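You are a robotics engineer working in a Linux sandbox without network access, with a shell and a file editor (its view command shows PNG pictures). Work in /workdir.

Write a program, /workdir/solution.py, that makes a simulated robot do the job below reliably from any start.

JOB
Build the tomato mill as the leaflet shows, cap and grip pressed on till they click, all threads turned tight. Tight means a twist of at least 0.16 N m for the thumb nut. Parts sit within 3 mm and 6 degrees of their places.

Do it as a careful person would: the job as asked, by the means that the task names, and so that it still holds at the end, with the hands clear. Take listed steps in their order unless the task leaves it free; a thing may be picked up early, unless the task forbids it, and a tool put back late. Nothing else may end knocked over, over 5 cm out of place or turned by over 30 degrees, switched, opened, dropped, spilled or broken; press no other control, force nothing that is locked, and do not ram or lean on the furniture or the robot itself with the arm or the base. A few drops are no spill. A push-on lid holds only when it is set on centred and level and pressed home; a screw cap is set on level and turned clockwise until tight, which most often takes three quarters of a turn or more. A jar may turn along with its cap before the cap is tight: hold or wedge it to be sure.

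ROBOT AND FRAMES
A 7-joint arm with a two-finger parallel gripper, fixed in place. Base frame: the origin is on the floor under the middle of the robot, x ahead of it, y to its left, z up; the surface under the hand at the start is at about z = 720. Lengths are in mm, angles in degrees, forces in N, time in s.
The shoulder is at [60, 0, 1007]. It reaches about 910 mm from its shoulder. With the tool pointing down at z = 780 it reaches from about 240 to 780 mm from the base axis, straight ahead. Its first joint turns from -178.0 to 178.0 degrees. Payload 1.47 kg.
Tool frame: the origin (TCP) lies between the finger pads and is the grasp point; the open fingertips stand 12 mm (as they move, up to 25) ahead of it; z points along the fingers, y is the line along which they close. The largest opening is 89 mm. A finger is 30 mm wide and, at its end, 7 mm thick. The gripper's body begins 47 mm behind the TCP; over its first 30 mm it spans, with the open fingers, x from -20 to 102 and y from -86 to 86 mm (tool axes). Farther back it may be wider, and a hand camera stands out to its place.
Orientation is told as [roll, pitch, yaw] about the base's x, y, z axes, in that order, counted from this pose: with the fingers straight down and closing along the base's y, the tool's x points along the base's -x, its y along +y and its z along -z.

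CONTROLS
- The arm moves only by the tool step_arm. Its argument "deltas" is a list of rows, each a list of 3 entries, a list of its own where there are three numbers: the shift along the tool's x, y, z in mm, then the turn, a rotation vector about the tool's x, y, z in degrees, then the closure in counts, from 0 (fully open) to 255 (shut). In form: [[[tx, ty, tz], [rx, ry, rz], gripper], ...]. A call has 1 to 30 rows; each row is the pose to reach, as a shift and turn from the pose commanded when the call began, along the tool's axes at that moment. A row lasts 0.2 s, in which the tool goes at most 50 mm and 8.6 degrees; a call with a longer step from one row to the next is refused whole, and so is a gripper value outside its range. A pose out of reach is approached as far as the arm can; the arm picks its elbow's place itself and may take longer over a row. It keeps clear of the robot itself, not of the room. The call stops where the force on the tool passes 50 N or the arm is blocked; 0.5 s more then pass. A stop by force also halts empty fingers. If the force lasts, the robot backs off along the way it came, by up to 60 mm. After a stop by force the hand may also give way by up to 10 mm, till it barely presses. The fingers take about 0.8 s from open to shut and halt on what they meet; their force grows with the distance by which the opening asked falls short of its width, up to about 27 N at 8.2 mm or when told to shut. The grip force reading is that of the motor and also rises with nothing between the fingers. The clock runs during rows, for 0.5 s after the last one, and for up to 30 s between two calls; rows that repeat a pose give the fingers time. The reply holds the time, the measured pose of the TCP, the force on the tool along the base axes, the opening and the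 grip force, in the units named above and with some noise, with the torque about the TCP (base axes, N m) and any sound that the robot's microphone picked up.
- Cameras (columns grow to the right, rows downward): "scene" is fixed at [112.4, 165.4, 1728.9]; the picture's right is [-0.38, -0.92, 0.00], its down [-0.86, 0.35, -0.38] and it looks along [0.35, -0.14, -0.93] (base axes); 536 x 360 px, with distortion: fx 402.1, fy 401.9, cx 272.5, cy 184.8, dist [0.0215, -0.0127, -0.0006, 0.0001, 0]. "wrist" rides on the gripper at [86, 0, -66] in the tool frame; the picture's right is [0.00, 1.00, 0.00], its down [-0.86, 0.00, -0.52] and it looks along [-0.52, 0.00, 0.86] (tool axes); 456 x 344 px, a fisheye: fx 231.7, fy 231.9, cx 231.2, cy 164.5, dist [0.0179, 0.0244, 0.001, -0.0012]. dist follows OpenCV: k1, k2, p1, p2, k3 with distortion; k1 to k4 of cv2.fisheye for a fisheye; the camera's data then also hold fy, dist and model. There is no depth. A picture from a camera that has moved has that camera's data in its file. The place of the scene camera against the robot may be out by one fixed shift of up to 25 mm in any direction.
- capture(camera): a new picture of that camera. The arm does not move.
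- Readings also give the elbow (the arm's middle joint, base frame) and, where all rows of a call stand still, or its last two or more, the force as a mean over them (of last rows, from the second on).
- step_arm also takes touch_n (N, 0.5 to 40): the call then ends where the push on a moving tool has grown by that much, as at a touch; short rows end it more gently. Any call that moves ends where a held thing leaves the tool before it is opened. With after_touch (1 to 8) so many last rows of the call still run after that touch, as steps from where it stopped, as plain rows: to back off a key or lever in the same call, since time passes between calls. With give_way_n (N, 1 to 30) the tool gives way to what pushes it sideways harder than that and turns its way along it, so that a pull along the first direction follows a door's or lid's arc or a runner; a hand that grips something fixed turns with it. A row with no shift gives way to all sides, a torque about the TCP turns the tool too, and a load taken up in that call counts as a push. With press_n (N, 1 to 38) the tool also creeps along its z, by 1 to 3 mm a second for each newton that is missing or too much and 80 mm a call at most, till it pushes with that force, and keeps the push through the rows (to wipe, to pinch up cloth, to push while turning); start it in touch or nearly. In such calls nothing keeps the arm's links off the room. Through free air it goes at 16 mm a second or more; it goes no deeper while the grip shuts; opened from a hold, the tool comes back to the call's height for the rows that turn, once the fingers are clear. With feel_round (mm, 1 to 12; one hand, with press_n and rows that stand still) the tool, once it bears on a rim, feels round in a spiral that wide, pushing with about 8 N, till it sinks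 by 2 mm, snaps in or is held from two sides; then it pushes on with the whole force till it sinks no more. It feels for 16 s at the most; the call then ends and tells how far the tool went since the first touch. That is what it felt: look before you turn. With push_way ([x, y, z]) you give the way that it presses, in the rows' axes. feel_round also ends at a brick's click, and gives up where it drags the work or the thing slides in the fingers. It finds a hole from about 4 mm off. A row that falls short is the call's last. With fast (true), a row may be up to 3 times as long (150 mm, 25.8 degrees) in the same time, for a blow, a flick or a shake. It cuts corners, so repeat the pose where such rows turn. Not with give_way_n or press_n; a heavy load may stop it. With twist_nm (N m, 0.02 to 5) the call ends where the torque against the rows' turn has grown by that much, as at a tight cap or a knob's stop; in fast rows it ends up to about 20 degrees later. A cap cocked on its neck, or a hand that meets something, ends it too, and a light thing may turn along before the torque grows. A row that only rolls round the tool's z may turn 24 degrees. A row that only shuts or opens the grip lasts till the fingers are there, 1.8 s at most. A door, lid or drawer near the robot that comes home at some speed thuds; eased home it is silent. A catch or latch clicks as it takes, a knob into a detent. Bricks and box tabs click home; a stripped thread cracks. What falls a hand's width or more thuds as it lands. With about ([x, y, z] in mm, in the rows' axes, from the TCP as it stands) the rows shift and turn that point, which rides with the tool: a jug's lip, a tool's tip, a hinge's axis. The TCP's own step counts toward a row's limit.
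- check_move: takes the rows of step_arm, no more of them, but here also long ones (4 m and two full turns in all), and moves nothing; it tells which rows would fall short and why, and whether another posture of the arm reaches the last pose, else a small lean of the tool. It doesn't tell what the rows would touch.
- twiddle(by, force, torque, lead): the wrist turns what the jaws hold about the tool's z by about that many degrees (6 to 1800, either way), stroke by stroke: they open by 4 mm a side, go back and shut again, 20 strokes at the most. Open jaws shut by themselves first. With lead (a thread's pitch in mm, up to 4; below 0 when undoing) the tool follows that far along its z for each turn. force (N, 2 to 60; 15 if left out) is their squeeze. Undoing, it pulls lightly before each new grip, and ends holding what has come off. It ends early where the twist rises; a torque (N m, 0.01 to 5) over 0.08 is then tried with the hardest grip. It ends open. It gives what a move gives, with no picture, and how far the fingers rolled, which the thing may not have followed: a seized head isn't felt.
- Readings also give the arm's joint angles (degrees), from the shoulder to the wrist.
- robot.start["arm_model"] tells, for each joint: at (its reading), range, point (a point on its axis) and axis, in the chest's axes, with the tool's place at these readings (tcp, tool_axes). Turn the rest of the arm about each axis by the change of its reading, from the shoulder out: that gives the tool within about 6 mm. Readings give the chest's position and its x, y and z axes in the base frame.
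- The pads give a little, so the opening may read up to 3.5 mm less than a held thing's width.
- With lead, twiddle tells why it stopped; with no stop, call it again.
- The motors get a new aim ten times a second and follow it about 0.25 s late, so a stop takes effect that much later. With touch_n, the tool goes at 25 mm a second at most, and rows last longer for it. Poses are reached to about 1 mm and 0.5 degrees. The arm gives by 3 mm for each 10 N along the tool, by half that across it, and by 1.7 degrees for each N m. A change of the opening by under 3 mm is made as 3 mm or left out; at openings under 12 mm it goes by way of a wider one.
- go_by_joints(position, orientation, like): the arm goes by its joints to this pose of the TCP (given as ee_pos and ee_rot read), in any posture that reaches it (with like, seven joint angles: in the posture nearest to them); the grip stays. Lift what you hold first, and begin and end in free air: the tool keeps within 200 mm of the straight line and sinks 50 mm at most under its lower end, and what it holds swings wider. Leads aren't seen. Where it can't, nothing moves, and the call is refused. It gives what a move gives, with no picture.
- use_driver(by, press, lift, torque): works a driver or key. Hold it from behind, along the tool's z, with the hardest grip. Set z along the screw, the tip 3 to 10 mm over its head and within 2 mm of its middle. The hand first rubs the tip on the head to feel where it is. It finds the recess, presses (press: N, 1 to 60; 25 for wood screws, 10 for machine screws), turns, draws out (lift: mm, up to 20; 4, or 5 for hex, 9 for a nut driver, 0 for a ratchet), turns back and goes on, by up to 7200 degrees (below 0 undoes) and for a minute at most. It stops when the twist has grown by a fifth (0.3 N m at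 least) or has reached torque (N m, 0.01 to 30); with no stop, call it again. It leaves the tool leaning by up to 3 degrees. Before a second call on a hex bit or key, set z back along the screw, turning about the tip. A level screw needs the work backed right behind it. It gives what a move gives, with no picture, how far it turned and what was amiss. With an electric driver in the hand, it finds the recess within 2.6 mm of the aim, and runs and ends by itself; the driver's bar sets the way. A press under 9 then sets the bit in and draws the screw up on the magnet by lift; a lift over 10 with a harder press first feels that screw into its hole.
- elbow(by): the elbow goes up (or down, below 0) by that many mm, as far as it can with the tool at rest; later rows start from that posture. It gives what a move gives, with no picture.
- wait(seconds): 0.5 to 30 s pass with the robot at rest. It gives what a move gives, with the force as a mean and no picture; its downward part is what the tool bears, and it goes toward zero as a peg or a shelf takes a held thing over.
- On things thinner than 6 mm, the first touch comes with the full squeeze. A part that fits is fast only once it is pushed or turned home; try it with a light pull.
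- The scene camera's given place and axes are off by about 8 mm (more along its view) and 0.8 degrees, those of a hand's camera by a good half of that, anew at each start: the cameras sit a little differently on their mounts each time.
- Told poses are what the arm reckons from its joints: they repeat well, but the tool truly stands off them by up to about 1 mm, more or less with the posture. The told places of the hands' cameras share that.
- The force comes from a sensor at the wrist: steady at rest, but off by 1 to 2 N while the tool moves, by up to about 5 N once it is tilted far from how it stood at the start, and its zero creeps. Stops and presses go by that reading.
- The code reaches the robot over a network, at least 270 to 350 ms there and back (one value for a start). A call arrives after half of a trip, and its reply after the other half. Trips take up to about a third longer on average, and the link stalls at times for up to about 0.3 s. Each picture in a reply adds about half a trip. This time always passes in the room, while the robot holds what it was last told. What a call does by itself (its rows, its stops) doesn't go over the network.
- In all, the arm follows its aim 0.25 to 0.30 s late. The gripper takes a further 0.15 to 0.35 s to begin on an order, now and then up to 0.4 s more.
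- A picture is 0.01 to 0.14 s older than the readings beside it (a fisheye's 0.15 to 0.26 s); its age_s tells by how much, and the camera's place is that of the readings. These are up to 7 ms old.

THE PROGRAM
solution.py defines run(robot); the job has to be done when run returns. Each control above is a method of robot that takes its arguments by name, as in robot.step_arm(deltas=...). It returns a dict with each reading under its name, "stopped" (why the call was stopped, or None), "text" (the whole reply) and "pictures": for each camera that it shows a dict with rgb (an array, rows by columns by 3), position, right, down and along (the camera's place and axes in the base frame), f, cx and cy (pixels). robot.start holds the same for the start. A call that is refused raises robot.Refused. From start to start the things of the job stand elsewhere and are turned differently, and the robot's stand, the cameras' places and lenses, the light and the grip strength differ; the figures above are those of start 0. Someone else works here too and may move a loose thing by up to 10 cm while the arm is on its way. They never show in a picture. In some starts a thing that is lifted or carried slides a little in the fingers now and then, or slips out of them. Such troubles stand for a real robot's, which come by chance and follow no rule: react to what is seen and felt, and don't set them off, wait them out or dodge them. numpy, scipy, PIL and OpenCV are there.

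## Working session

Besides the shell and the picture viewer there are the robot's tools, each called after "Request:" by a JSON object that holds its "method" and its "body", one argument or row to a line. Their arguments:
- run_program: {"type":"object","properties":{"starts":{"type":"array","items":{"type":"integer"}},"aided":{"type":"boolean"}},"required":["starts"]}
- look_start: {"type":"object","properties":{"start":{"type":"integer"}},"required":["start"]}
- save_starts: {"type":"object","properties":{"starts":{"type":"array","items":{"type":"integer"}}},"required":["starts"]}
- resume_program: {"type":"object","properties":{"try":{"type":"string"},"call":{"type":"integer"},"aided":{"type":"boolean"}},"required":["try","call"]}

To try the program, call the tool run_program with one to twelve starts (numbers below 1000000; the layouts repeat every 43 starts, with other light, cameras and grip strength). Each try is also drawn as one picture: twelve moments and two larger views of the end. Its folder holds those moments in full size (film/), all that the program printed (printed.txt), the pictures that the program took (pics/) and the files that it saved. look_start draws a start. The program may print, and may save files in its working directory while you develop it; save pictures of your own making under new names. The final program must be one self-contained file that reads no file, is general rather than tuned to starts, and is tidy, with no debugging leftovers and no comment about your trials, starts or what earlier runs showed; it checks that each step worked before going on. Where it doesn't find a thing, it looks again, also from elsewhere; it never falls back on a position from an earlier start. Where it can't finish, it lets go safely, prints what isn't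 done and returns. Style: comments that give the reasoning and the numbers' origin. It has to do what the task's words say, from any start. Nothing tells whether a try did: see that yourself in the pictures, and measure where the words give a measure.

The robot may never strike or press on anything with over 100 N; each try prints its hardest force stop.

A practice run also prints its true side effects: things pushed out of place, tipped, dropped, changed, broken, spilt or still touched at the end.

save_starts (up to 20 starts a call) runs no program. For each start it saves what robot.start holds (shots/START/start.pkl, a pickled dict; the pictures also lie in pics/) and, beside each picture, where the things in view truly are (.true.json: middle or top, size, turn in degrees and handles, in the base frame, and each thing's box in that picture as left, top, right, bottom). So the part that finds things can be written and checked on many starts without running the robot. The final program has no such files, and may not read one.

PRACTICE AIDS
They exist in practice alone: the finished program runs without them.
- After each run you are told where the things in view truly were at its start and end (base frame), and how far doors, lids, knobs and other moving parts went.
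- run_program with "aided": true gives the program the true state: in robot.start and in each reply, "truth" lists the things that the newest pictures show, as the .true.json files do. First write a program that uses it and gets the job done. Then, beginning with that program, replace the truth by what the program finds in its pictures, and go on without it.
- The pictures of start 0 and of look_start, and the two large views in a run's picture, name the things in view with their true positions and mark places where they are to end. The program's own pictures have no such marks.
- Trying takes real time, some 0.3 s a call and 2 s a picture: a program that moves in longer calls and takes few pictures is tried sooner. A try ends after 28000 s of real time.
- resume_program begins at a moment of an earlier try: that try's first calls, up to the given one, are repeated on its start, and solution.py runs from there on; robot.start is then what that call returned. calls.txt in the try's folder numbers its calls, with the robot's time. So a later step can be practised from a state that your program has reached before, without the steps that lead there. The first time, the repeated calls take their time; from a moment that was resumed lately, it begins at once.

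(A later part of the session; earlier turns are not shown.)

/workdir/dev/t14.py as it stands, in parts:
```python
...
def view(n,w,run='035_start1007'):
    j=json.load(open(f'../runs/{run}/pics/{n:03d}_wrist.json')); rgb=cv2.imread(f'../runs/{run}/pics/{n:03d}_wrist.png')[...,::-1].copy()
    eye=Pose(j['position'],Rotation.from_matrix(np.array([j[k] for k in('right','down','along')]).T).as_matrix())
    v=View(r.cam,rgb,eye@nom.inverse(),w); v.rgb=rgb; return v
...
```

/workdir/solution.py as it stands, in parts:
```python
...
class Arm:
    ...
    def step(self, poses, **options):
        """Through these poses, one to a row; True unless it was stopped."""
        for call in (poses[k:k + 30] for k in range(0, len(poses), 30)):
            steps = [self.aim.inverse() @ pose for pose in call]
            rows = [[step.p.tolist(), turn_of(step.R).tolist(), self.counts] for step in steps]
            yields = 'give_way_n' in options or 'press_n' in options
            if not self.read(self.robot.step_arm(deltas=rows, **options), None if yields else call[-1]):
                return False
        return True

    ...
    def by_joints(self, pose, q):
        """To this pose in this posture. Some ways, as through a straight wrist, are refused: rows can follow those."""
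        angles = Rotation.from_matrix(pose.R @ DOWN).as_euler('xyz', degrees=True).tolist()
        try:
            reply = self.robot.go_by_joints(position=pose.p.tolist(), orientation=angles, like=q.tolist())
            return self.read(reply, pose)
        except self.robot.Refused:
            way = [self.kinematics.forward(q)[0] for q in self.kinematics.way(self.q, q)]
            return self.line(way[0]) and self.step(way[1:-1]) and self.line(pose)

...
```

Request:
{"method": "run_program", "body": {
  "starts": [1012,1013,1014,1015,1016,1017,1018,1019,1020,1021,1022,1023],
  "aided": false
}}

```text
start 1012: the program ran to its end; ended at 1619 s after 540 calls; force stops 0; side effects: none; picture: runs/038_start1012/film.png
truly, at the start (base frame, mm): mill stand middle [485.0, 0.0, 808.0], turned -90.0 degrees; catch bowl middle [544.0, 199.0, 755.0], turned 101.0 degrees; red hopper middle [395.0, 294.0, 762.0], turned -90.0 degrees; sieve disc middle [571.0, 372.0, 741.0], turned -90.0 degrees; mill paddle middle [382.0, -396.0, 792.0], turned 34.0 degrees; press weight middle [572.0, -225.0, 738.0], turned 163.0 degrees; orange sleeve middle [415.0, -150.0, 730.0], turned 168.0 degrees; orange sleeve middle [517.0, -280.0, 740.0], turned 178.0 degrees; bridge bar middle [296.0, -294.0, 735.0], turned -91.0 degrees; flanged bush middle [508.0, -354.0, 740.0], turned -67.0 degrees; mill crank middle [386.0, -260.0, 747.0], turned -39.0 degrees; thumb nut middle [484.0, -152.0, 731.0], turned -93.0 degrees; thumb nut middle [566.0, -369.0, 737.0], turned 22.0 degrees; red cap middle [380.0, -189.0, 738.0], turned -54.0 degrees; wooden grip middle [429.0, -198.0, 741.0], turned 140.0 degrees; hopper board middle [470.0, 293.0, 725.0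], turned -90.0 degrees
truly, at the end (base frame, mm): mill stand middle [485.0, 0.0, 808.0], turned -90.0 degrees; catch bowl middle [484.0, -1.0, 757.0], turned 146.0 degrees; red hopper middle [484.0, 0.0, 820.0], turned -90.0 degrees; sieve disc middle [485.0, -1.0, 802.0], turned -121.0 degrees; mill paddle middle [485.0, 0.0, 856.0], turned 88.0 degrees; press weight middle [485.0, -1.0, 836.0], turned -121.0 degrees; bridge bar middle [485.0, -1.0, 878.0], turned 90.0 degrees; flanged bush middle [485.0, 0.0, 884.0], turned -32.0 degrees; mill crank middle [484.0, 29.0, 911.0], turned 90.0 degrees; thumb nut middle [485.0, 92.0, 890.0], turned 123.0 degrees; thumb nut middle [485.0, -92.0, 890.0], turned -128.0 degrees; red cap middle [485.0, 0.0, 918.0], turned -21.0 degrees; wooden grip middle [484.0, 59.0, 922.0], turned -10.0 degrees; hopper board middle [470.0, 293.0, 725.0], turned -90.0 degrees; mill leaflet middle [765.0, -151.0, 853.0], turned -91.0 degrees
The mill is built.

start 1013: the program ran to its end; ended at 2093 s after 678 calls; force stops 0; side effects: none; picture: runs/038_start1013/film.png
truly, at the start (base frame, mm): mill stand middle [337.0, 450.0, 808.0], turned -43.0 degrees; catch bowl middle [287.0, 735.0, 752.0], turned 10.0 degrees; red hopper middle [52.0, 530.0, 762.0], turned -24.0 degrees; sieve disc middle [96.0, 749.0, 741.0], turned 47.0 degrees; mill paddle middle [617.0, 190.0, 793.0], turned -21.0 degrees; press weight middle [383.0, 266.0, 738.0], turned -105.0 degrees; orange sleeve middle [658.0, 336.0, 740.0], turned -52.0 degrees; orange sleeve middle [573.0, 405.0, 740.0], turned -59.0 degrees; bridge bar middle [459.0, 125.0, 735.0], turned 157.0 degrees; flanged bush middle [485.0, 383.0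, 740.0], turned 47.0 degrees; mill crank middle [501.0, 260.0, 747.0], turned 177.0 degrees; thumb nut middle [511.0, 449.0, 730.0], turned -174.0 degrees; thumb nut middle [693.0, 269.0, 737.0], turned -135.0 degrees; red cap middle [467.0, 338.0, 738.0], turned 114.0 degrees; wooden grip middle [573.0, 301.0, 741.0], turned 99.0 degrees; mill parts board middle [527.0, 258.0, 733.0], turned -45.0 degrees
truly, at the end (base frame, mm): mill stand middle [337.0, 450.0, 808.0], turned -43.0 degrees; red hopper middle [338.0, 449.0, 820.0], turned -43.0 degrees; sieve disc middle [339.0, 449.0, 802.0], turned 138.0 degrees; mill paddle middle [339.0, 449.0, 856.0], turned -43.0 degrees; press weight middle [339.0, 449.0, 836.0], turned -73.0 degrees; bridge bar middle [337.0, 449.0, 878.0], turned -42.0 degrees; flanged bush middle [338.0, 449.0, 884.0], turned 101.0 degrees; mill crank middle [360.0, 429.0, 911.0], turned -43.0 degrees; thumb nut middle [270.0, 512.0, 890.0], turned 32.0 degrees; thumb nut middle [405.0, 388.0, 890.0], turned 99.0 degrees; red cap middle [339.0, 449.0, 918.0], turned 145.0 degrees; wooden grip middle [525.0, 319.0, 741.0], turned -119.0 degrees; red towel middle [-38.0, 884.0, 742.0], its own corners [[6.0, 779.0, 746.0], [71.0, 901.0, 723.0], [-4.0, 865.0, 780.0], [-184.0, 891.0, 723.0]], 19% lying open; hopper board middle [116.0, 654.0, 725.0], turned -45.0 degrees
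Not finished: the grip is not to be found. Still to be fitted: grip.

start 1014: the program ran to its end; ended at 1491 s after 512 calls; force stops 0; side effects: none; picture: runs/038_start1014/film.png
truly, at the start (base frame, mm): mill stand middle [383.0, 447.0, 808.0], turned -49.0 degrees; catch bowl middle [262.0, 601.0, 755.0], turned -142.0 degrees; red hopper middle [76.0, 500.0, 762.0], turned 116.0 degrees; sieve disc middle [163.0, 751.0, 741.0], turned -45.0 degrees; mill paddle middle [622.0, 170.0, 792.0], turned -45.0 degrees; press weight middle [523.0, 255.0, 738.0], turned 86.0 degrees; orange sleeve middle [724.0, 255.0, 740.0], turned -40.0 degrees; orange sleeve middle [600.0, 296.0, 740.0], turned -107.0 degrees; bridge bar middle [467.0, 127.0, 735.0], turned -45.0 degrees; flanged bush middle [532.0, 144.0, 740.0], turned -142.0 degrees; mill crank middle [651.0, 252.0, 747.0], turned 138.0 degrees; thumb nut middle [571.0, 390.0, 737.0], turned -135.0 degrees; thumb nut middle [621.0, 345.0, 737.0], turned -146.0 degrees; red cap middle [565.0, 105.0, 738.0], turned 5.0 degrees; wooden grip middle [510.0, 179.0, 741.0], turned -66.0 degrees; hopper board middle [148.0, 624.0, 725.0], turned -45.0 degrees
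truly, at the end (base frame, mm): mill stand middle [383.0, 447.0, 808.0], turned -49.0 degrees; catch bowl middle [382.0, 447.0, 757.0], turned -136.0 degrees; red hopper middle [383.0, 447.0, 820.0], turned -49.0 degrees; sieve disc middle [384.0, 446.0, 802.0], turned 131.0 degrees; mill paddle middle [384.0, 446.0, 856.0], turned -46.0 degrees; press weight middle [384.0, 446.0, 836.0], turned 40.0 degrees; bridge bar middle [384.0, 446.0, 878.0], turned 130.0 degrees; flanged bush middle [384.0, 446.0, 884.0], turned -26.0 degrees; mill crank middle [403.0, 423.0, 911.0], turned -49.0 degrees; thumb nut middle [323.0, 516.0, 890.0], turned 78.0 degrees; thumb nut middle [443.0, 377.0, 890.0], turned 54.0 degrees; red cap middle [384.0, 446.0, 918.0], turned 58.0 degrees; wooden grip middle [423.0, 401.0, 922.0], turned -47.0 degrees; mill leaflet middle [711.0, 497.0, 853.0], turned -41.0 degrees; mill parts board middle [562.0, 223.0, 733.0], turned -45.0 degrees
The mill is built.

start 1015: the program ran to its end; ended at 1601 s after 541 calls; force stops 0; side effects: none; picture: runs/038_start1015/film.png
truly, at the start (base frame, mm): mill stand middle [542.0, 342.0, 808.0], turned -42.0 degrees; catch bowl middle [435.0, 533.0, 755.0], turned -42.0 degrees; red hopper middle [264.0, 438.0, 762.0], turned 42.0 degrees; sieve disc middle [333.0, 638.0, 741.0], turned -42.0 degrees; mill paddle middle [772.0, 5.0, 792.0], turned 151.0 degrees; press weight middle [885.0, 126.0, 738.0], turned 175.0 degrees; orange sleeve middle [688.0, 235.0, 740.0], turned -82.0 degrees; orange sleeve middle [776.0, 247.0, 740.0], turned -44.0 degrees; bridge bar middle [638.0, 19.0, 735.0], turned -44.0 degrees; flanged bush middle [690.0, 59.0, 740.0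], turned 11.0 degrees; mill crank middle [742.0, 157.0, 747.0], turned 64.0 degrees; thumb nut middle [722.0, 275.0, 737.0], turned -52.0 degrees; thumb nut middle [578.0, 148.0, 737.0], turned 110.0 degrees; red cap middle [707.0, 191.0, 738.0], turned 118.0 degrees; wooden grip middle [545.0, 136.0, 736.0], turned 92.0 degrees; hopper board middle [326.0, 510.0, 725.0], turned -42.0 degrees
truly, at the end (base frame, mm): mill stand middle [542.0, 342.0, 808.0], turned -42.0 degrees; red hopper middle [542.0, 342.0, 820.0], turned -42.0 degrees; sieve disc middle [543.0, 343.0, 802.0], turned -72.0 degrees; mill paddle middle [542.0, 343.0, 856.0], turned 136.0 degrees; press weight middle [542.0, 343.0, 836.0], turned -20.0 degrees; bridge bar middle [542.0, 342.0, 878.0], turned -42.0 degrees; flanged bush middle [542.0, 343.0, 884.0], turned 30.0 degrees; mill crank middle [520.0, 363.0, 911.0], turned 138.0 degrees; thumb nut middle [474.0, 403.0, 890.0], turned 161.0 degrees; thumb nut middle [610.0, 280.0, 890.0], turned -60.0 degrees; red cap middle [542.0, 343.0, 918.0], turned 141.0 degrees; wooden grip middle [498.0, 382.0, 922.0], turned -26.0 degrees; hopper board middle [326.0, 510.0, 725.0], turned -42.0 degrees
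The mill is built.

start 1016: the program ran to its end; ended at 1495 s after 511 calls; force stops 0; side effects: none; picture: runs/038_start1016/film.png
truly, at the start (base frame, mm): mill stand middle [463.0, 58.0, 808.0], turned -91.0 degrees; catch bowl middle [548.0, 273.0, 755.0], turned -130.0 degrees; red hopper middle [377.0, 340.0, 762.0], turned -92.0 degrees; sieve disc middle [554.0, 414.0, 741.0], turned -92.0 degrees; mill paddle middle [397.0, -329.0, 792.0], turned 97.0 degrees; press weight middle [602.0, -100.0, 736.0], turned 7.0 degrees; orange sleeve middle [533.0, -285.0, 740.0], turned -39.0 degrees; orange sleeve middle [385.0, -93.0, 730.0], turned -60.0 degrees; bridge bar middle [297.0, -155.0, 735.0], turned -109.0 degrees; flanged bush middle [579.0, -253.0, 740.0], turned -1.0 degrees; mill crank middle [395.0, -224.0, 747.0], turned -90.0 degrees; thumb nut middle [577.0, -158.0, 737.0], turned 86.0 degrees; thumb nut middle [580.0, -350.0, 737.0], turned 180.0 degrees; red cap middle [475.0, -318.0, 738.0], turned 76.0 degrees; wooden grip middle [578.0, -212.0, 741.0], turned 108.0 degrees; hopper board middle [452.0, 338.0, 725.0], turned -92.0 degrees
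truly, at the end (base frame, mm): mill stand middle [463.0, 58.0, 808.0], turned -91.0 degrees; red hopper middle [464.0, 58.0, 820.0], turned -91.0 degrees; sieve disc middle [464.0, 57.0, 802.0], turned -124.0 degrees; mill paddle middle [464.0, 57.0, 856.0], turned -89.0 degrees; press weight middle [465.0, 57.0, 836.0], turned 27.0 degrees; bridge bar middle [464.0, 57.0, 878.0], turned 89.0 degrees; flanged bush middle [464.0, 57.0, 884.0], turned 88.0 degrees; mill crank middle [463.0, 28.0, 911.0], turned -91.0 degrees; thumb nut middle [462.0, -34.0, 890.0], turned -36.0 degrees; thumb nut middle [465.0, 150.0, 890.0], turned 55.0 degrees; red cap middle [464.0, 57.0, 918.0], turned 104.0 degrees; wooden grip middle [463.0, -2.0, 922.0], turned 95.0 degrees; mill parts board middle [459.0, -235.0, 733.0], turned -89.0 degrees; mill leaflet middle [804.0, -137.0, 853.0], turned -85.0 degrees
The mill is built.

start 1017: the program ran to its end; ended at 1448 s after 479 calls; force stops 0; side effects: none; picture: runs/038_start1017/film.png
truly, at the start (base frame, mm): mill stand middle [399.0, 482.0, 808.0], turned -176.0 degrees; catch bowl middle [298.0, 685.0, 755.0], turned -45.0 degrees; red hopper middle [134.0, 615.0, 762.0], turned -45.0 degrees; sieve disc middle [201.0, 796.0, 741.0], turned -45.0 degrees; mill paddle middle [666.0, 175.0, 792.0], turned -48.0 degrees; press weight middle [621.0, 277.0, 738.0], turned -48.0 degrees; orange sleeve middle [599.0, 346.0, 740.0], turned 132.0 degrees; orange sleeve middle [661.0, 349.0, 740.0], turned -43.0 degrees; bridge bar middle [567.0, 81.0, 735.0], turned -61.0 degrees; flanged bush middle [704.0, 251.0, 740.0], turned 157.0 degrees; mill crank middle [553.0, 203.0, 747.0], turned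 -48.0 degrees; thumb nut middle [595.0, 417.0, 730.0], turned -133.0 degrees; thumb nut middle [486.0, 194.0, 737.0], turned -143.0 degrees; red cap middle [457.0, 271.0, 738.0], turned -38.0 degrees; wooden grip middle [747.0, 289.0, 741.0], turned -85.0 degrees; hopper board middle [187.0, 668.0, 725.0], turned -45.0 degrees
truly, at the end (base frame, mm): mill stand middle [399.0, 482.0, 808.0], turned -176.0 degrees; red hopper middle [399.0, 482.0, 820.0], turned 4.0 degrees; sieve disc middle [401.0, 482.0, 802.0], turned -27.0 degrees; mill paddle middle [400.0, 482.0, 856.0], turned -178.0 degrees; press weight middle [401.0, 482.0, 836.0], turned -20.0 degrees; bridge bar middle [399.0, 482.0, 878.0], turned 4.0 degrees; flanged bush middle [400.0, 482.0, 884.0], turned 170.0 degrees; mill crank middle [371.0, 479.0, 912.0], turned -175.0 degrees; thumb nut middle [490.0, 489.0, 890.0], turned 152.0 degrees; thumb nut middle [307.0, 475.0, 890.0], turned 85.0 degrees; red cap middle [400.0, 482.0, 918.0], turned -21.0 degrees; wooden grip middle [342.0, 477.0, 922.0], turned 17.0 degrees; hopper board middle [187.0, 668.0, 725.0], turned -45.0 degrees
The mill is built.

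start 1018: the program ran to its end; ended at 1417 s after 475 calls; force stops 0; side effects: none; picture: runs/038_start1018/film.png
truly, at the start (base frame, mm): mill stand middle [452.0, 17.0, 808.0], turned -178.0 degrees; catch bowl middle [559.0, 189.0, 755.0], turned -138.0 degrees; red hopper middle [325.0, 266.0, 762.0], turned 91.0 degrees; sieve disc middle [538.0, 342.0, 741.0], turned -97.0 degrees; mill paddle middle [456.0, -396.0, 792.0], turned -61.0 degrees; press weight middle [294.0, -373.0, 738.0], turned 69.0 degrees; orange sleeve middle [598.0, -316.0, 740.0], turned 23.0 degrees; orange sleeve middle [462.0, -168.0, 740.0], turned 145.0 degrees; bridge bar middle [312.0, -198.0, 735.0], turned 105.0 degrees; flanged bush middle [558.0, -395.0, 740.0], turned -50.0 degrees; mill crank middle [396.0, -269.0, 747.0], turned -92.0 degrees; thumb nut middle [464.0, -212.0, 737.0], turned -180.0 degrees; thumb nut middle [583.0, -203.0, 737.0], turned -20.0 degrees; red cap middle [520.0, -168.0, 738.0], turned 50.0 degrees; wooden grip middle [516.0, -228.0, 741.0], turned 141.0 degrees; mill parts board middle [456.0, -287.0, 733.0], turned -92.0 degrees
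truly, at the end (base frame, mm): mill stand middle [452.0, 17.0, 808.0], turned -178.0 degrees; red hopper middle [452.0, 16.0, 820.0], turned 2.0 degrees; sieve disc middle [453.0, 16.0, 802.0], turned -95.0 degrees; mill paddle middle [453.0, 16.0, 856.0], turned -179.0 degrees; press weight middle [453.0, 16.0, 836.0], turned -29.0 degrees; bridge bar middle [453.0, 16.0, 878.0], turned -178.0 degrees; flanged bush middle [453.0, 16.0, 884.0], turned -16.0 degrees; mill crank middle [424.0, 15.0, 911.0], turned -179.0 degrees; thumb nut middle [360.0, 14.0, 890.0], turned 44.0 degrees; thumb nut middle [544.0, 19.0, 890.0], turned -161.0 degrees; red cap middle [453.0, 16.0, 919.0], turned 66.0 degrees; wooden grip middle [394.0, 14.0, 921.0], turned 146.0 degrees; hopper board middle [438.0, 267.0, 725.0], turned -85.0 degrees; mill parts board middle [456.0, -287.0, 733.0], turned -92.0 degrees
The mill is built.

start 1019: the program ran to its end; ended at 1610 s after 542 calls; force stops 0; side effects: none; picture: runs/038_start1019/film.png
truly, at the start (base frame, mm): mill stand middle [205.0, 444.0, 808.0], turned -109.0 degrees; catch bowl middle [156.0, 685.0, 755.0], turned -45.0 degrees; red hopper middle [-7.0, 615.0, 762.0], turned -45.0 degrees; sieve disc middle [41.0, 774.0, 741.0], turned -41.0 degrees; mill paddle middle [560.0, 207.0, 792.0], turned 157.0 degrees; press weight middle [504.0, 312.0, 738.0], turned -73.0 degrees; orange sleeve middle [514.0, 381.0, 740.0], turned 9.0 degrees; orange sleeve middle [363.0, 289.0, 740.0], turned 26.0 degrees; bridge bar middle [350.0, 228.0, 735.0], turned 137.0 degrees; flanged bush middle [409.0, 301.0, 740.0], turned 116.0 degrees; mill crank middle [440.0, 251.0, 747.0], turned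 15.0 degrees; thumb nut middle [455.0, 461.0, 732.0], turned -98.0 degrees; thumb nut middle [622.0, 269.0, 737.0], turned -135.0 degrees; red cap middle [446.0, 141.0, 738.0], turned 128.0 degrees; wooden grip middle [381.0, 344.0, 741.0], turned -58.0 degrees; hopper board middle [46.0, 668.0, 725.0], turned -45.0 degrees
truly, at the end (base frame, mm): mill stand middle [205.0, 444.0, 808.0], turned -109.0 degrees; red hopper middle [205.0, 444.0, 820.0], turned -109.0 degrees; sieve disc middle [204.0, 445.0, 802.0], turned 179.0 degrees; mill paddle middle [204.0, 445.0, 856.0], turned -106.0 degrees; press weight middle [204.0, 444.0, 836.0], turned -1.0 degrees; bridge bar middle [205.0, 444.0, 878.0], turned -109.0 degrees; flanged bush middle [204.0, 445.0, 884.0], turned 107.0 degrees; mill crank middle [195.0, 417.0, 911.0], turned -108.0 degrees; thumb nut middle [235.0, 531.0, 890.0], turned -150.0 degrees; thumb nut middle [175.0, 357.0, 890.0], turned 97.0 degrees; red cap middle [204.0, 445.0, 918.0], turned -174.0 degrees; wooden grip middle [186.0, 389.0, 922.0], turned 40.0 degrees; mill parts board middle [456.0, 258.0, 733.0], turned -45.0 degrees; hopper board middle [46.0, 668.0, 725.0], turned -45.0 degrees
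The mill is built.

start 1020: the program ran to its end; ended at 1440 s after 477 calls; force stops 0; side effects: none; picture: runs/038_start1020/film.png
truly, at the start (base frame, mm): mill stand middle [340.0, 351.0, 808.0], turned 33.0 degrees; catch bowl middle [303.0, 613.0, 755.0], turned -121.0 degrees; red hopper middle [120.0, 550.0, 762.0], turned 151.0 degrees; sieve disc middle [200.0, 737.0, 741.0], turned -131.0 degrees; mill paddle middle [561.0, 81.0, 792.0], turned -36.0 degrees; press weight middle [496.0, 266.0, 738.0], turned 127.0 degrees; orange sleeve middle [477.0, 315.0, 740.0], turned 178.0 degrees; orange sleeve middle [525.0, 226.0, 740.0], turned -33.0 degrees; bridge bar middle [431.0, 92.0, 735.0], turned -45.0 degrees; flanged bush middle [664.0, 230.0, 740.0], turned 113.0 degrees; mill crank middle [427.0, 218.0, 747.0], turned -74.0 degrees; thumb nut middle [533.0, 340.0, 737.0], turned 160.0 degrees; thumb nut middle [693.0, 198.0, 737.0], turned -135.0 degrees; red cap middle [501.0, 193.0, 738.0], turned -105.0 degrees; wooden grip middle [602.0, 218.0, 741.0], turned 76.0 degrees; hopper board middle [175.0, 588.0, 725.0], turned -32.0 degrees
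truly, at the end (base frame, mm): mill stand middle [340.0, 351.0, 808.0], turned 33.0 degrees; catch bowl middle [340.0, 351.0, 757.0], turned -151.0 degrees; red hopper middle [341.0, 351.0, 820.0], turned 33.0 degrees; sieve disc middle [340.0, 351.0, 802.0], turned 52.0 degrees; mill paddle middle [340.0, 351.0, 856.0], turned -144.0 degrees; press weight middle [340.0, 351.0, 836.0], turned -164.0 degrees; bridge bar middle [340.0, 351.0, 878.0], turned 34.0 degrees; flanged bush middle [339.0, 351.0, 884.0], turned -173.0 degrees; mill crank middle [315.0, 335.0, 912.0], turned -146.0 degrees; thumb nut middle [263.0, 300.0, 890.0], turned 3.0 degrees; thumb nut middle [417.0, 401.0, 890.0], turned 84.0 degrees; red cap middle [340.0, 351.0, 918.0], turned -72.0 degrees; wooden grip middle [291.0, 318.0, 922.0], turned -103.0 degrees; mill parts board middle [527.0, 187.0, 733.0], turned -45.0 degrees; hopper board middle [175.0, 588.0, 725.0], turned -32.0 degrees
The mill is built.

start 1021: the program ran to its end; ended at 1612 s after 539 calls; force stops 0; side effects: none; picture: runs/038_start1021/film.png
truly, at the start (base frame, mm): mill stand middle [459.0, 4.0, 808.0], turned -91.0 degrees; catch bowl middle [524.0, 225.0, 755.0], turned -90.0 degrees; red hopper middle [358.0, 238.0, 762.0], turned -89.0 degrees; sieve disc middle [533.0, 371.0, 741.0], turned -90.0 degrees; mill paddle middle [445.0, -374.0, 792.0], turned -93.0 degrees; press weight middle [485.0, -271.0, 738.0], turned -93.0 degrees; orange sleeve middle [348.0, -397.0, 740.0], turned -63.0 degrees; orange sleeve middle [536.0, -227.0, 740.0], turned 155.0 degrees; bridge bar middle [309.0, -287.0, 735.0], turned -93.0 degrees; flanged bush middle [366.0, -337.0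, 740.0], turned -99.0 degrees; mill crank middle [402.0, -246.0, 747.0], turned -40.0 degrees; thumb nut middle [504.0, -151.0, 730.0], turned 108.0 degrees; thumb nut middle [547.0, -353.0, 737.0], turned -80.0 degrees; red cap middle [570.0, -173.0, 738.0], turned 180.0 degrees; wooden grip middle [289.0, -122.0, 731.0], turned 112.0 degrees; mill parts board middle [444.0, -294.0, 733.0], turned -93.0 degrees
truly, at the end (base frame, mm): mill stand middle [459.0, 4.0, 808.0], turned -91.0 degrees; catch bowl middle [458.0, 3.0, 757.0], turned -31.0 degrees; red hopper middle [458.0, 4.0, 820.0], turned -91.0 degrees; sieve disc middle [458.0, 4.0, 802.0], turned -135.0 degrees; mill paddle middle [458.0, 4.0, 856.0], turned -89.0 degrees; press weight middle [459.0, 4.0, 836.0], turned -63.0 degrees; orange sleeve middle [460.0, 95.0, 863.0], turned -23.0 degrees; bridge bar middle [459.0, 3.0, 878.0], turned 89.0 degrees; flanged bush middle [458.0, 3.0, 884.0], turned -59.0 degrees; mill crank middle [457.0, -26.0, 911.0], turned -92.0 degrees; thumb nut middle [460.0, 96.0, 890.0], turned -21.0 degrees; thumb nut middle [458.0, -88.0, 890.0], turned 120.0 degrees; red cap middle [458.0, 4.0, 918.0], turned -139.0 degrees; wooden grip middle [457.0, -55.0, 922.0], turned 164.0 degrees; mill leaflet middle [728.0, -166.0, 853.0], turned -88.0 degrees; mill parts board middle [444.0, -294.0, 733.0], turned -93.0 degrees
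The mill is built.

start 1022: the program ran to its end; ended at 1423 s after 475 calls; force stops 0; side effects: none; picture: runs/038_start1022/film.png
truly, at the start (base frame, mm): mill stand middle [257.0, 394.0, 808.0], turned 67.0 degrees; catch bowl middle [251.0, 708.0, 752.0], turned -44.0 degrees; red hopper middle [23.0, 520.0, 762.0], turned 159.0 degrees; sieve disc middle [105.0, 748.0, 741.0], turned -46.0 degrees; mill paddle middle [551.0, 170.0, 792.0], turned -45.0 degrees; press weight middle [501.0, 242.0, 738.0], turned 82.0 degrees; orange sleeve middle [524.0, 306.0, 740.0], turned -83.0 degrees; orange sleeve middle [342.0, 279.0, 730.0], turned 118.0 degrees; bridge bar middle [396.0, 127.0, 735.0], turned -45.0 degrees; flanged bush middle [507.0, 80.0, 740.0], turned -83.0 degrees; mill crank middle [438.0, 192.0, 747.0], turned -45.0 degrees; thumb nut middle [578.0, 294.0, 737.0], turned 137.0 degrees; thumb nut middle [645.0, 246.0, 737.0], turned -134.0 degrees; red cap middle [479.0, 417.0, 729.0], turned 43.0 degrees; wooden grip middle [618.0, 207.0, 741.0], turned 170.0 degrees; mill parts board middle [491.0, 223.0, 733.0], turned -45.0 degrees
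truly, at the end (base frame, mm): mill stand middle [257.0, 394.0, 808.0], turned 67.0 degrees; red hopper middle [257.0, 395.0, 820.0], turned 67.0 degrees; sieve disc middle [258.0, 396.0, 802.0], turned 66.0 degrees; mill paddle middle [258.0, 396.0, 856.0], turned -109.0 degrees; press weight middle [259.0, 396.0, 836.0], turned 103.0 degrees; bridge bar middle [258.0, 395.0, 878.0], turned 67.0 degrees; flanged bush middle [258.0, 396.0, 884.0], turned -23.0 degrees; mill crank middle [247.0, 368.0, 912.0], turned -112.0 degrees; thumb nut middle [221.0, 310.0, 890.0], turned 7.0 degrees; thumb nut middle [294.0, 479.0, 890.0], turned 93.0 degrees; red cap middle [258.0, 396.0, 918.0], turned 36.0 degrees; wooden grip middle [236.0, 341.0, 922.0], turned 62.0 degrees; mill parts board middle [491.0, 223.0, 733.0], turned -45.0 degrees; hopper board middle [90.0, 621.0, 725.0], turned -46.0 degrees
The mill is built.

start 1023: the program ran to its end; ended at 1434 s after 482 calls; force stops 0; side effects: none; picture: runs/038_start1023/film.png
truly, at the start (base frame, mm): mill stand middle [378.0, 321.0, 808.0], turned 31.0 degrees; catch bowl middle [336.0, 619.0, 755.0], turned -60.0 degrees; red hopper middle [143.0, 459.0, 762.0], turned -76.0 degrees; sieve disc middle [182.0, 691.0, 741.0], turned -39.0 degrees; mill paddle middle [622.0, 99.0, 792.0], turned -45.0 degrees; press weight middle [372.0, 125.0, 738.0], turned -43.0 degrees; orange sleeve middle [440.0, 163.0, 740.0], turned 53.0 degrees; orange sleeve middle [646.0, 282.0, 740.0], turned 121.0 degrees; bridge bar middle [468.0, 10.0, 733.0], turned 138.0 degrees; flanged bush middle [622.0, 223.0, 740.0], turned -44.0 degrees; mill crank middle [508.0, 121.0, 747.0], turned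 -45.0 degrees; thumb nut middle [614.0, 316.0, 737.0], turned 25.0 degrees; thumb nut middle [689.0, 207.0, 737.0], turned -43.0 degrees; red cap middle [521.0, 53.0, 738.0], turned 7.0 degrees; wooden grip middle [517.0, 171.0, 741.0], turned -91.0 degrees; mill parts board middle [562.0, 152.0, 733.0], turned -45.0 degrees
truly, at the end (base frame, mm): mill stand middle [378.0, 321.0, 808.0], turned 31.0 degrees; catch bowl middle [378.0, 321.0, 757.0], turned -89.0 degrees; red hopper middle [379.0, 321.0, 820.0], turned -149.0 degrees; sieve disc middle [379.0, 322.0, 802.0], turned -52.0 degrees; mill paddle middle [379.0, 322.0, 856.0], turned -146.0 degrees; press weight middle [379.0, 322.0, 836.0], turned -113.0 degrees; bridge bar middle [379.0, 321.0, 878.0], turned -149.0 degrees; flanged bush middle [379.0, 322.0, 884.0], turned -36.0 degrees; mill crank middle [354.0, 307.0, 912.0], turned -149.0 degrees; thumb nut middle [299.0, 274.0, 890.0], turned -119.0 degrees; thumb nut middle [457.0, 368.0, 890.0], turned -180.0 degrees; red cap middle [379.0, 322.0, 918.0], turned 47.0 degrees; wooden grip middle [329.0, 291.0, 922.0], turned 159.0 degrees; mill parts board middle [562.0, 152.0, 733.0], turned -45.0 degrees; hopper board middle [183.0, 563.0, 725.0], turned -39.0 degrees
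The mill is built.
```

```bash
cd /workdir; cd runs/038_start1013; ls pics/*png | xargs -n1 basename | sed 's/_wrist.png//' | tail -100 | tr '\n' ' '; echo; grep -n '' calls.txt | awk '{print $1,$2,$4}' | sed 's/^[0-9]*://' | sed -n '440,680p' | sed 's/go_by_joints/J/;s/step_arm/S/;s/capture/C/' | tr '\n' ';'
```

```text
425 438 440 444 446 449 456 458 466 468 470 476 481 488 490 500 502 516 518 520 522 525 534 536 538 541 543 546 548 553 555 557 559 561 566 568 571 573 575 577 579 583 585 589 591 593 595 600 603 605 609 611 613 615 617 623 625 627 629 631 633 637 639 641 643 646 649 651 656 658 660 662 664 667 669 673 675 677 679 681 686 688 690 692 694 696 700 702 704 706 711 716 718 721 723 725 727 729 733 736 
440 1322.5 S;441 1327.8 S;442 1329.1 S;443 1330.5 S;444 1332.2 S;445 1333.3 S;446 1335.4 S;447 1337.8 J;448 1338.2 C;449 1341.8 J;450 1342.1 C;451 1346.2 S;452 1348.5 J;453 1352.7 S;454 1355.1 S;455 1357.5 S;456 1360.0 S;457 1362.4 S;458 1364.9 S;459 1367.7 S;460 1369.9 S;461 1372.0 S;462 1374.4 J;463 1374.7 C;464 1378.4 J;465 1378.7 C;466 1382.8 J;467 1383.1 C;468 1387.5 J;469 1387.8 C;470 1397.0 S;471 1399.9 J;472 1400.2 C;473 1401.5 S;474 1404.9 S;475 1406.5 S;476 1408.4 S;477 1411.1 S;478 1412.4 wait;479 1415.0 J;480 1417.5 J;481 1417.9 C;482 1420.6 J;483 1420.9 C;484 1422.9 J;485 1423.2 C;486 1425.3 J;487 1425.7 C;488 1427.7 J;489 1428.0 C;490 1444.3 J;491 1446.9 J;492 1447.2 C;493 1451.6 J;494 1451.9 C;495 1467.0 wait;496 1469.3 S;497 1471.7 J;498 1474.3 J;499 1474.7 C;500 1476.8 J;501 1477.1 C;502 1479.8 J;503 1480.2 C;504 1482.1 J;505 1482.4 C;506 1485.1 J;507 1485.4 C;508 1502.6 J;509 1504.5 J;510 1506.4 J;511 1506.7 C;512 1510.5 J;513 1510.8 C;514 1527.9 J;515 1529.8 J;516 1530.1 C;517 1532.2 J;518 1532.5 C;519 1535.2 J;520 1535.5 C;521 1537.7 J;522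 1538.0 C;523 1539.9 J;524 1540.2 C;525 1555.0 J;526 1557.0 J;527 1559.0 J;528 1559.3 C;529 1563.6 J;530 1563.9 C;531 1581.3 J;532 1583.4 J;533 1583.7 C;534 1585.7 J;535 1586.0 C;536 1588.0 J;537 1588.3 C;538 1590.3 J;539 1590.6 C;540 1592.2 S;541 1596.5 S;542 1597.5 S;543 1597.8 C;544 1619.9 J;545 1622.5 J;546 1622.9 C;547 1626.7 J;548 1627.0 C;549 1641.2 S;550 1643.1 J;551 1645.5 J;552 1645.8 C;553 1648.6 J;554 1648.9 C;555 1650.8 J;556 1651.2 C;557 1653.9 J;558 1654.2 C;559 1656.1 J;560 1656.5 C;561 1676.2 J;562 1678.9 J;563 1681.7 J;564 1683.5 S;565 1683.8 C;566 1688.1 J;567 1688.5 C;568 1708.6 J;569 1708.9 C;570 1712.5 J;571 1712.8 C;572 1728.0 J;573 1728.3 C;574 1731.8 J;575 1732.2 C;576 1750.2 wait;577 1752.4 J;578 1754.3 J;579 1754.7 C;580 1756.8 J;581 1757.2 C;582 1759.9 J;583 1760.2 C;584 1762.2 J;585 1762.5 C;586 1765.2 J;587 1765.5 C;588 1781.2 J;589 1783.7 J;590 1784.1 C;591 1788.5 J;592 1788.8 C;593 1802.7 wait;594 1804.9 S;595 1806.6 J;596 1808.4 J;597 1808.8 C;598 1811.5 J;599 1811.8 C;600 1813.9 J;601 1814.3 C;602 1816.2 J;603 1816.5 C;604 1819.2 J;605 1819.5 C;606 1836.1 J;607 1839.0 J;608 1839.4 C;609 1843.7 J;610 1844.0 C;611 1857.8 J;612 1859.4 J;613 1859.7 C;614 1861.9 J;615 1862.2 C;616 1864.2 J;617 1864.5 C;618 1866.7 J;619 1867.0 C;620 1869.2 J;621 1869.5 C;622 1885.6 J;623 1888.3 J;624 1891.1 J;625 1892.9 S;626 1893.2 C;627 1897.5 J;628 1897.9 C;629 1915.5 J;630 1915.8 C;631 1919.4 J;632 1919.7 C;633 1936.5 J;634 1936.8 C;635 1940.4 J;636 1940.7 C;637 1957.9 J;638 1959.8 J;639 1960.1 C;640 1962.1 J;641 1962.4 C;642 1964.5 J;643 1964.9 C;644 1966.9 J;645 1967.2 C;646 1968.8 S;647 1973.1 S;648 1974.1 S;649 1974.5 C;650 1994.1 J;651 1996.0 J;652 1998.7 J;653 1999.9 S;654 2000.2 C;655 2004.6 J;656 2005.0 C;657 2025.9 J;658 2027.6 J;659 2027.9 C;660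 2030.1 J;661 2030.4 C;662 2033.2 J;663 2033.5 C;664 2035.4 J;665 2035.8 C;666 2038.5 J;667 2038.8 C;668 2055.2 J;669 2058.0 J;670 2059.8 J;671 2060.2 C;672 2063.7 J;673 2064.1 C;674 2080.5 wait;675 2081.8 wait;676 2092.5 S;
```

View /workdir/runs/038_start1013/film.png

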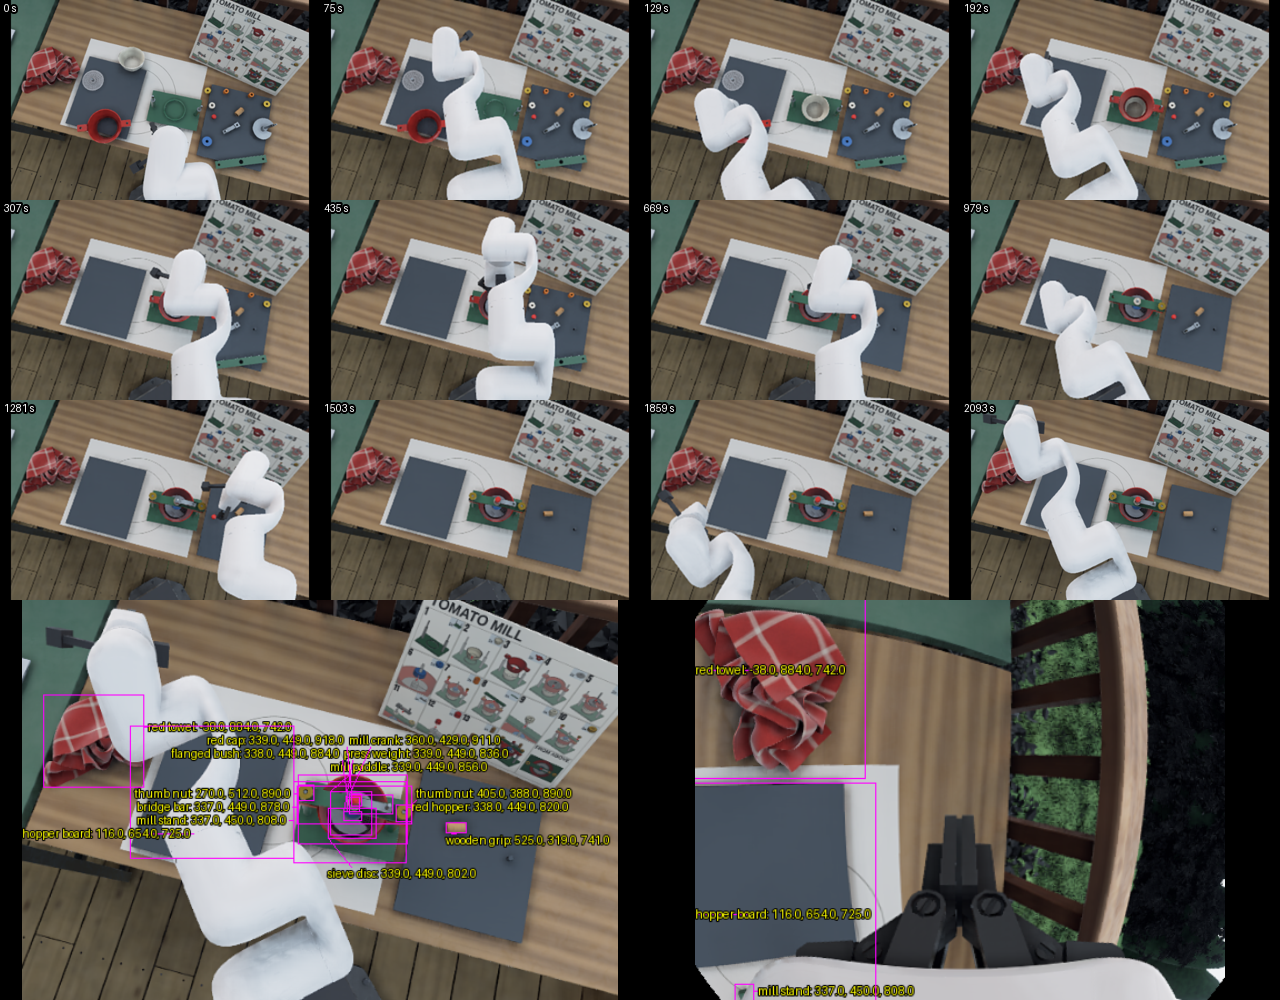

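```bash
cd /workdir; cmp solution.py dev/final_v34.py && echo "solution.py == final_v34"; wc -l solution.py; ls runs | grep '^038'; ls runs/038_start1023; echo; for d in runs/038_start*; do echo "== $d"; cat $d/printed.txt | head -5; done
```

```text
solution.py == final_v34
2003 solution.py
038_start1012
038_start1013
038_start1014
038_start1015
038_start1016
038_start1017
038_start1018
038_start1019
038_start1020
038_start1021
038_start1022
038_start1023
calls.txt
film
film.png
pics
printed.txt
solution.py

== runs/038_start1012
The mill is built.
== runs/038_start1013
Not finished: the grip is not to be found. Still to be fitted: grip.
== runs/038_start1014
The mill is built.
== runs/038_start1015
The mill is built.
== runs/038_start1016
The mill is built.
== runs/038_start1017
The mill is built.
== runs/038_start1018
The mill is built.
== runs/038_start1019
The mill is built.
== runs/038_start1020
The mill is built.
== runs/038_start1021
The mill is built.
== runs/038_start1022
The mill is built.
== runs/038_start1023
The mill is built.
```

```bash
cd /workdir; grep -nE "open\(|pickle|json|truth|imwrite|\.save\(|np\.load|TODO|debug" solution.py | head
```

```text
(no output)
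```

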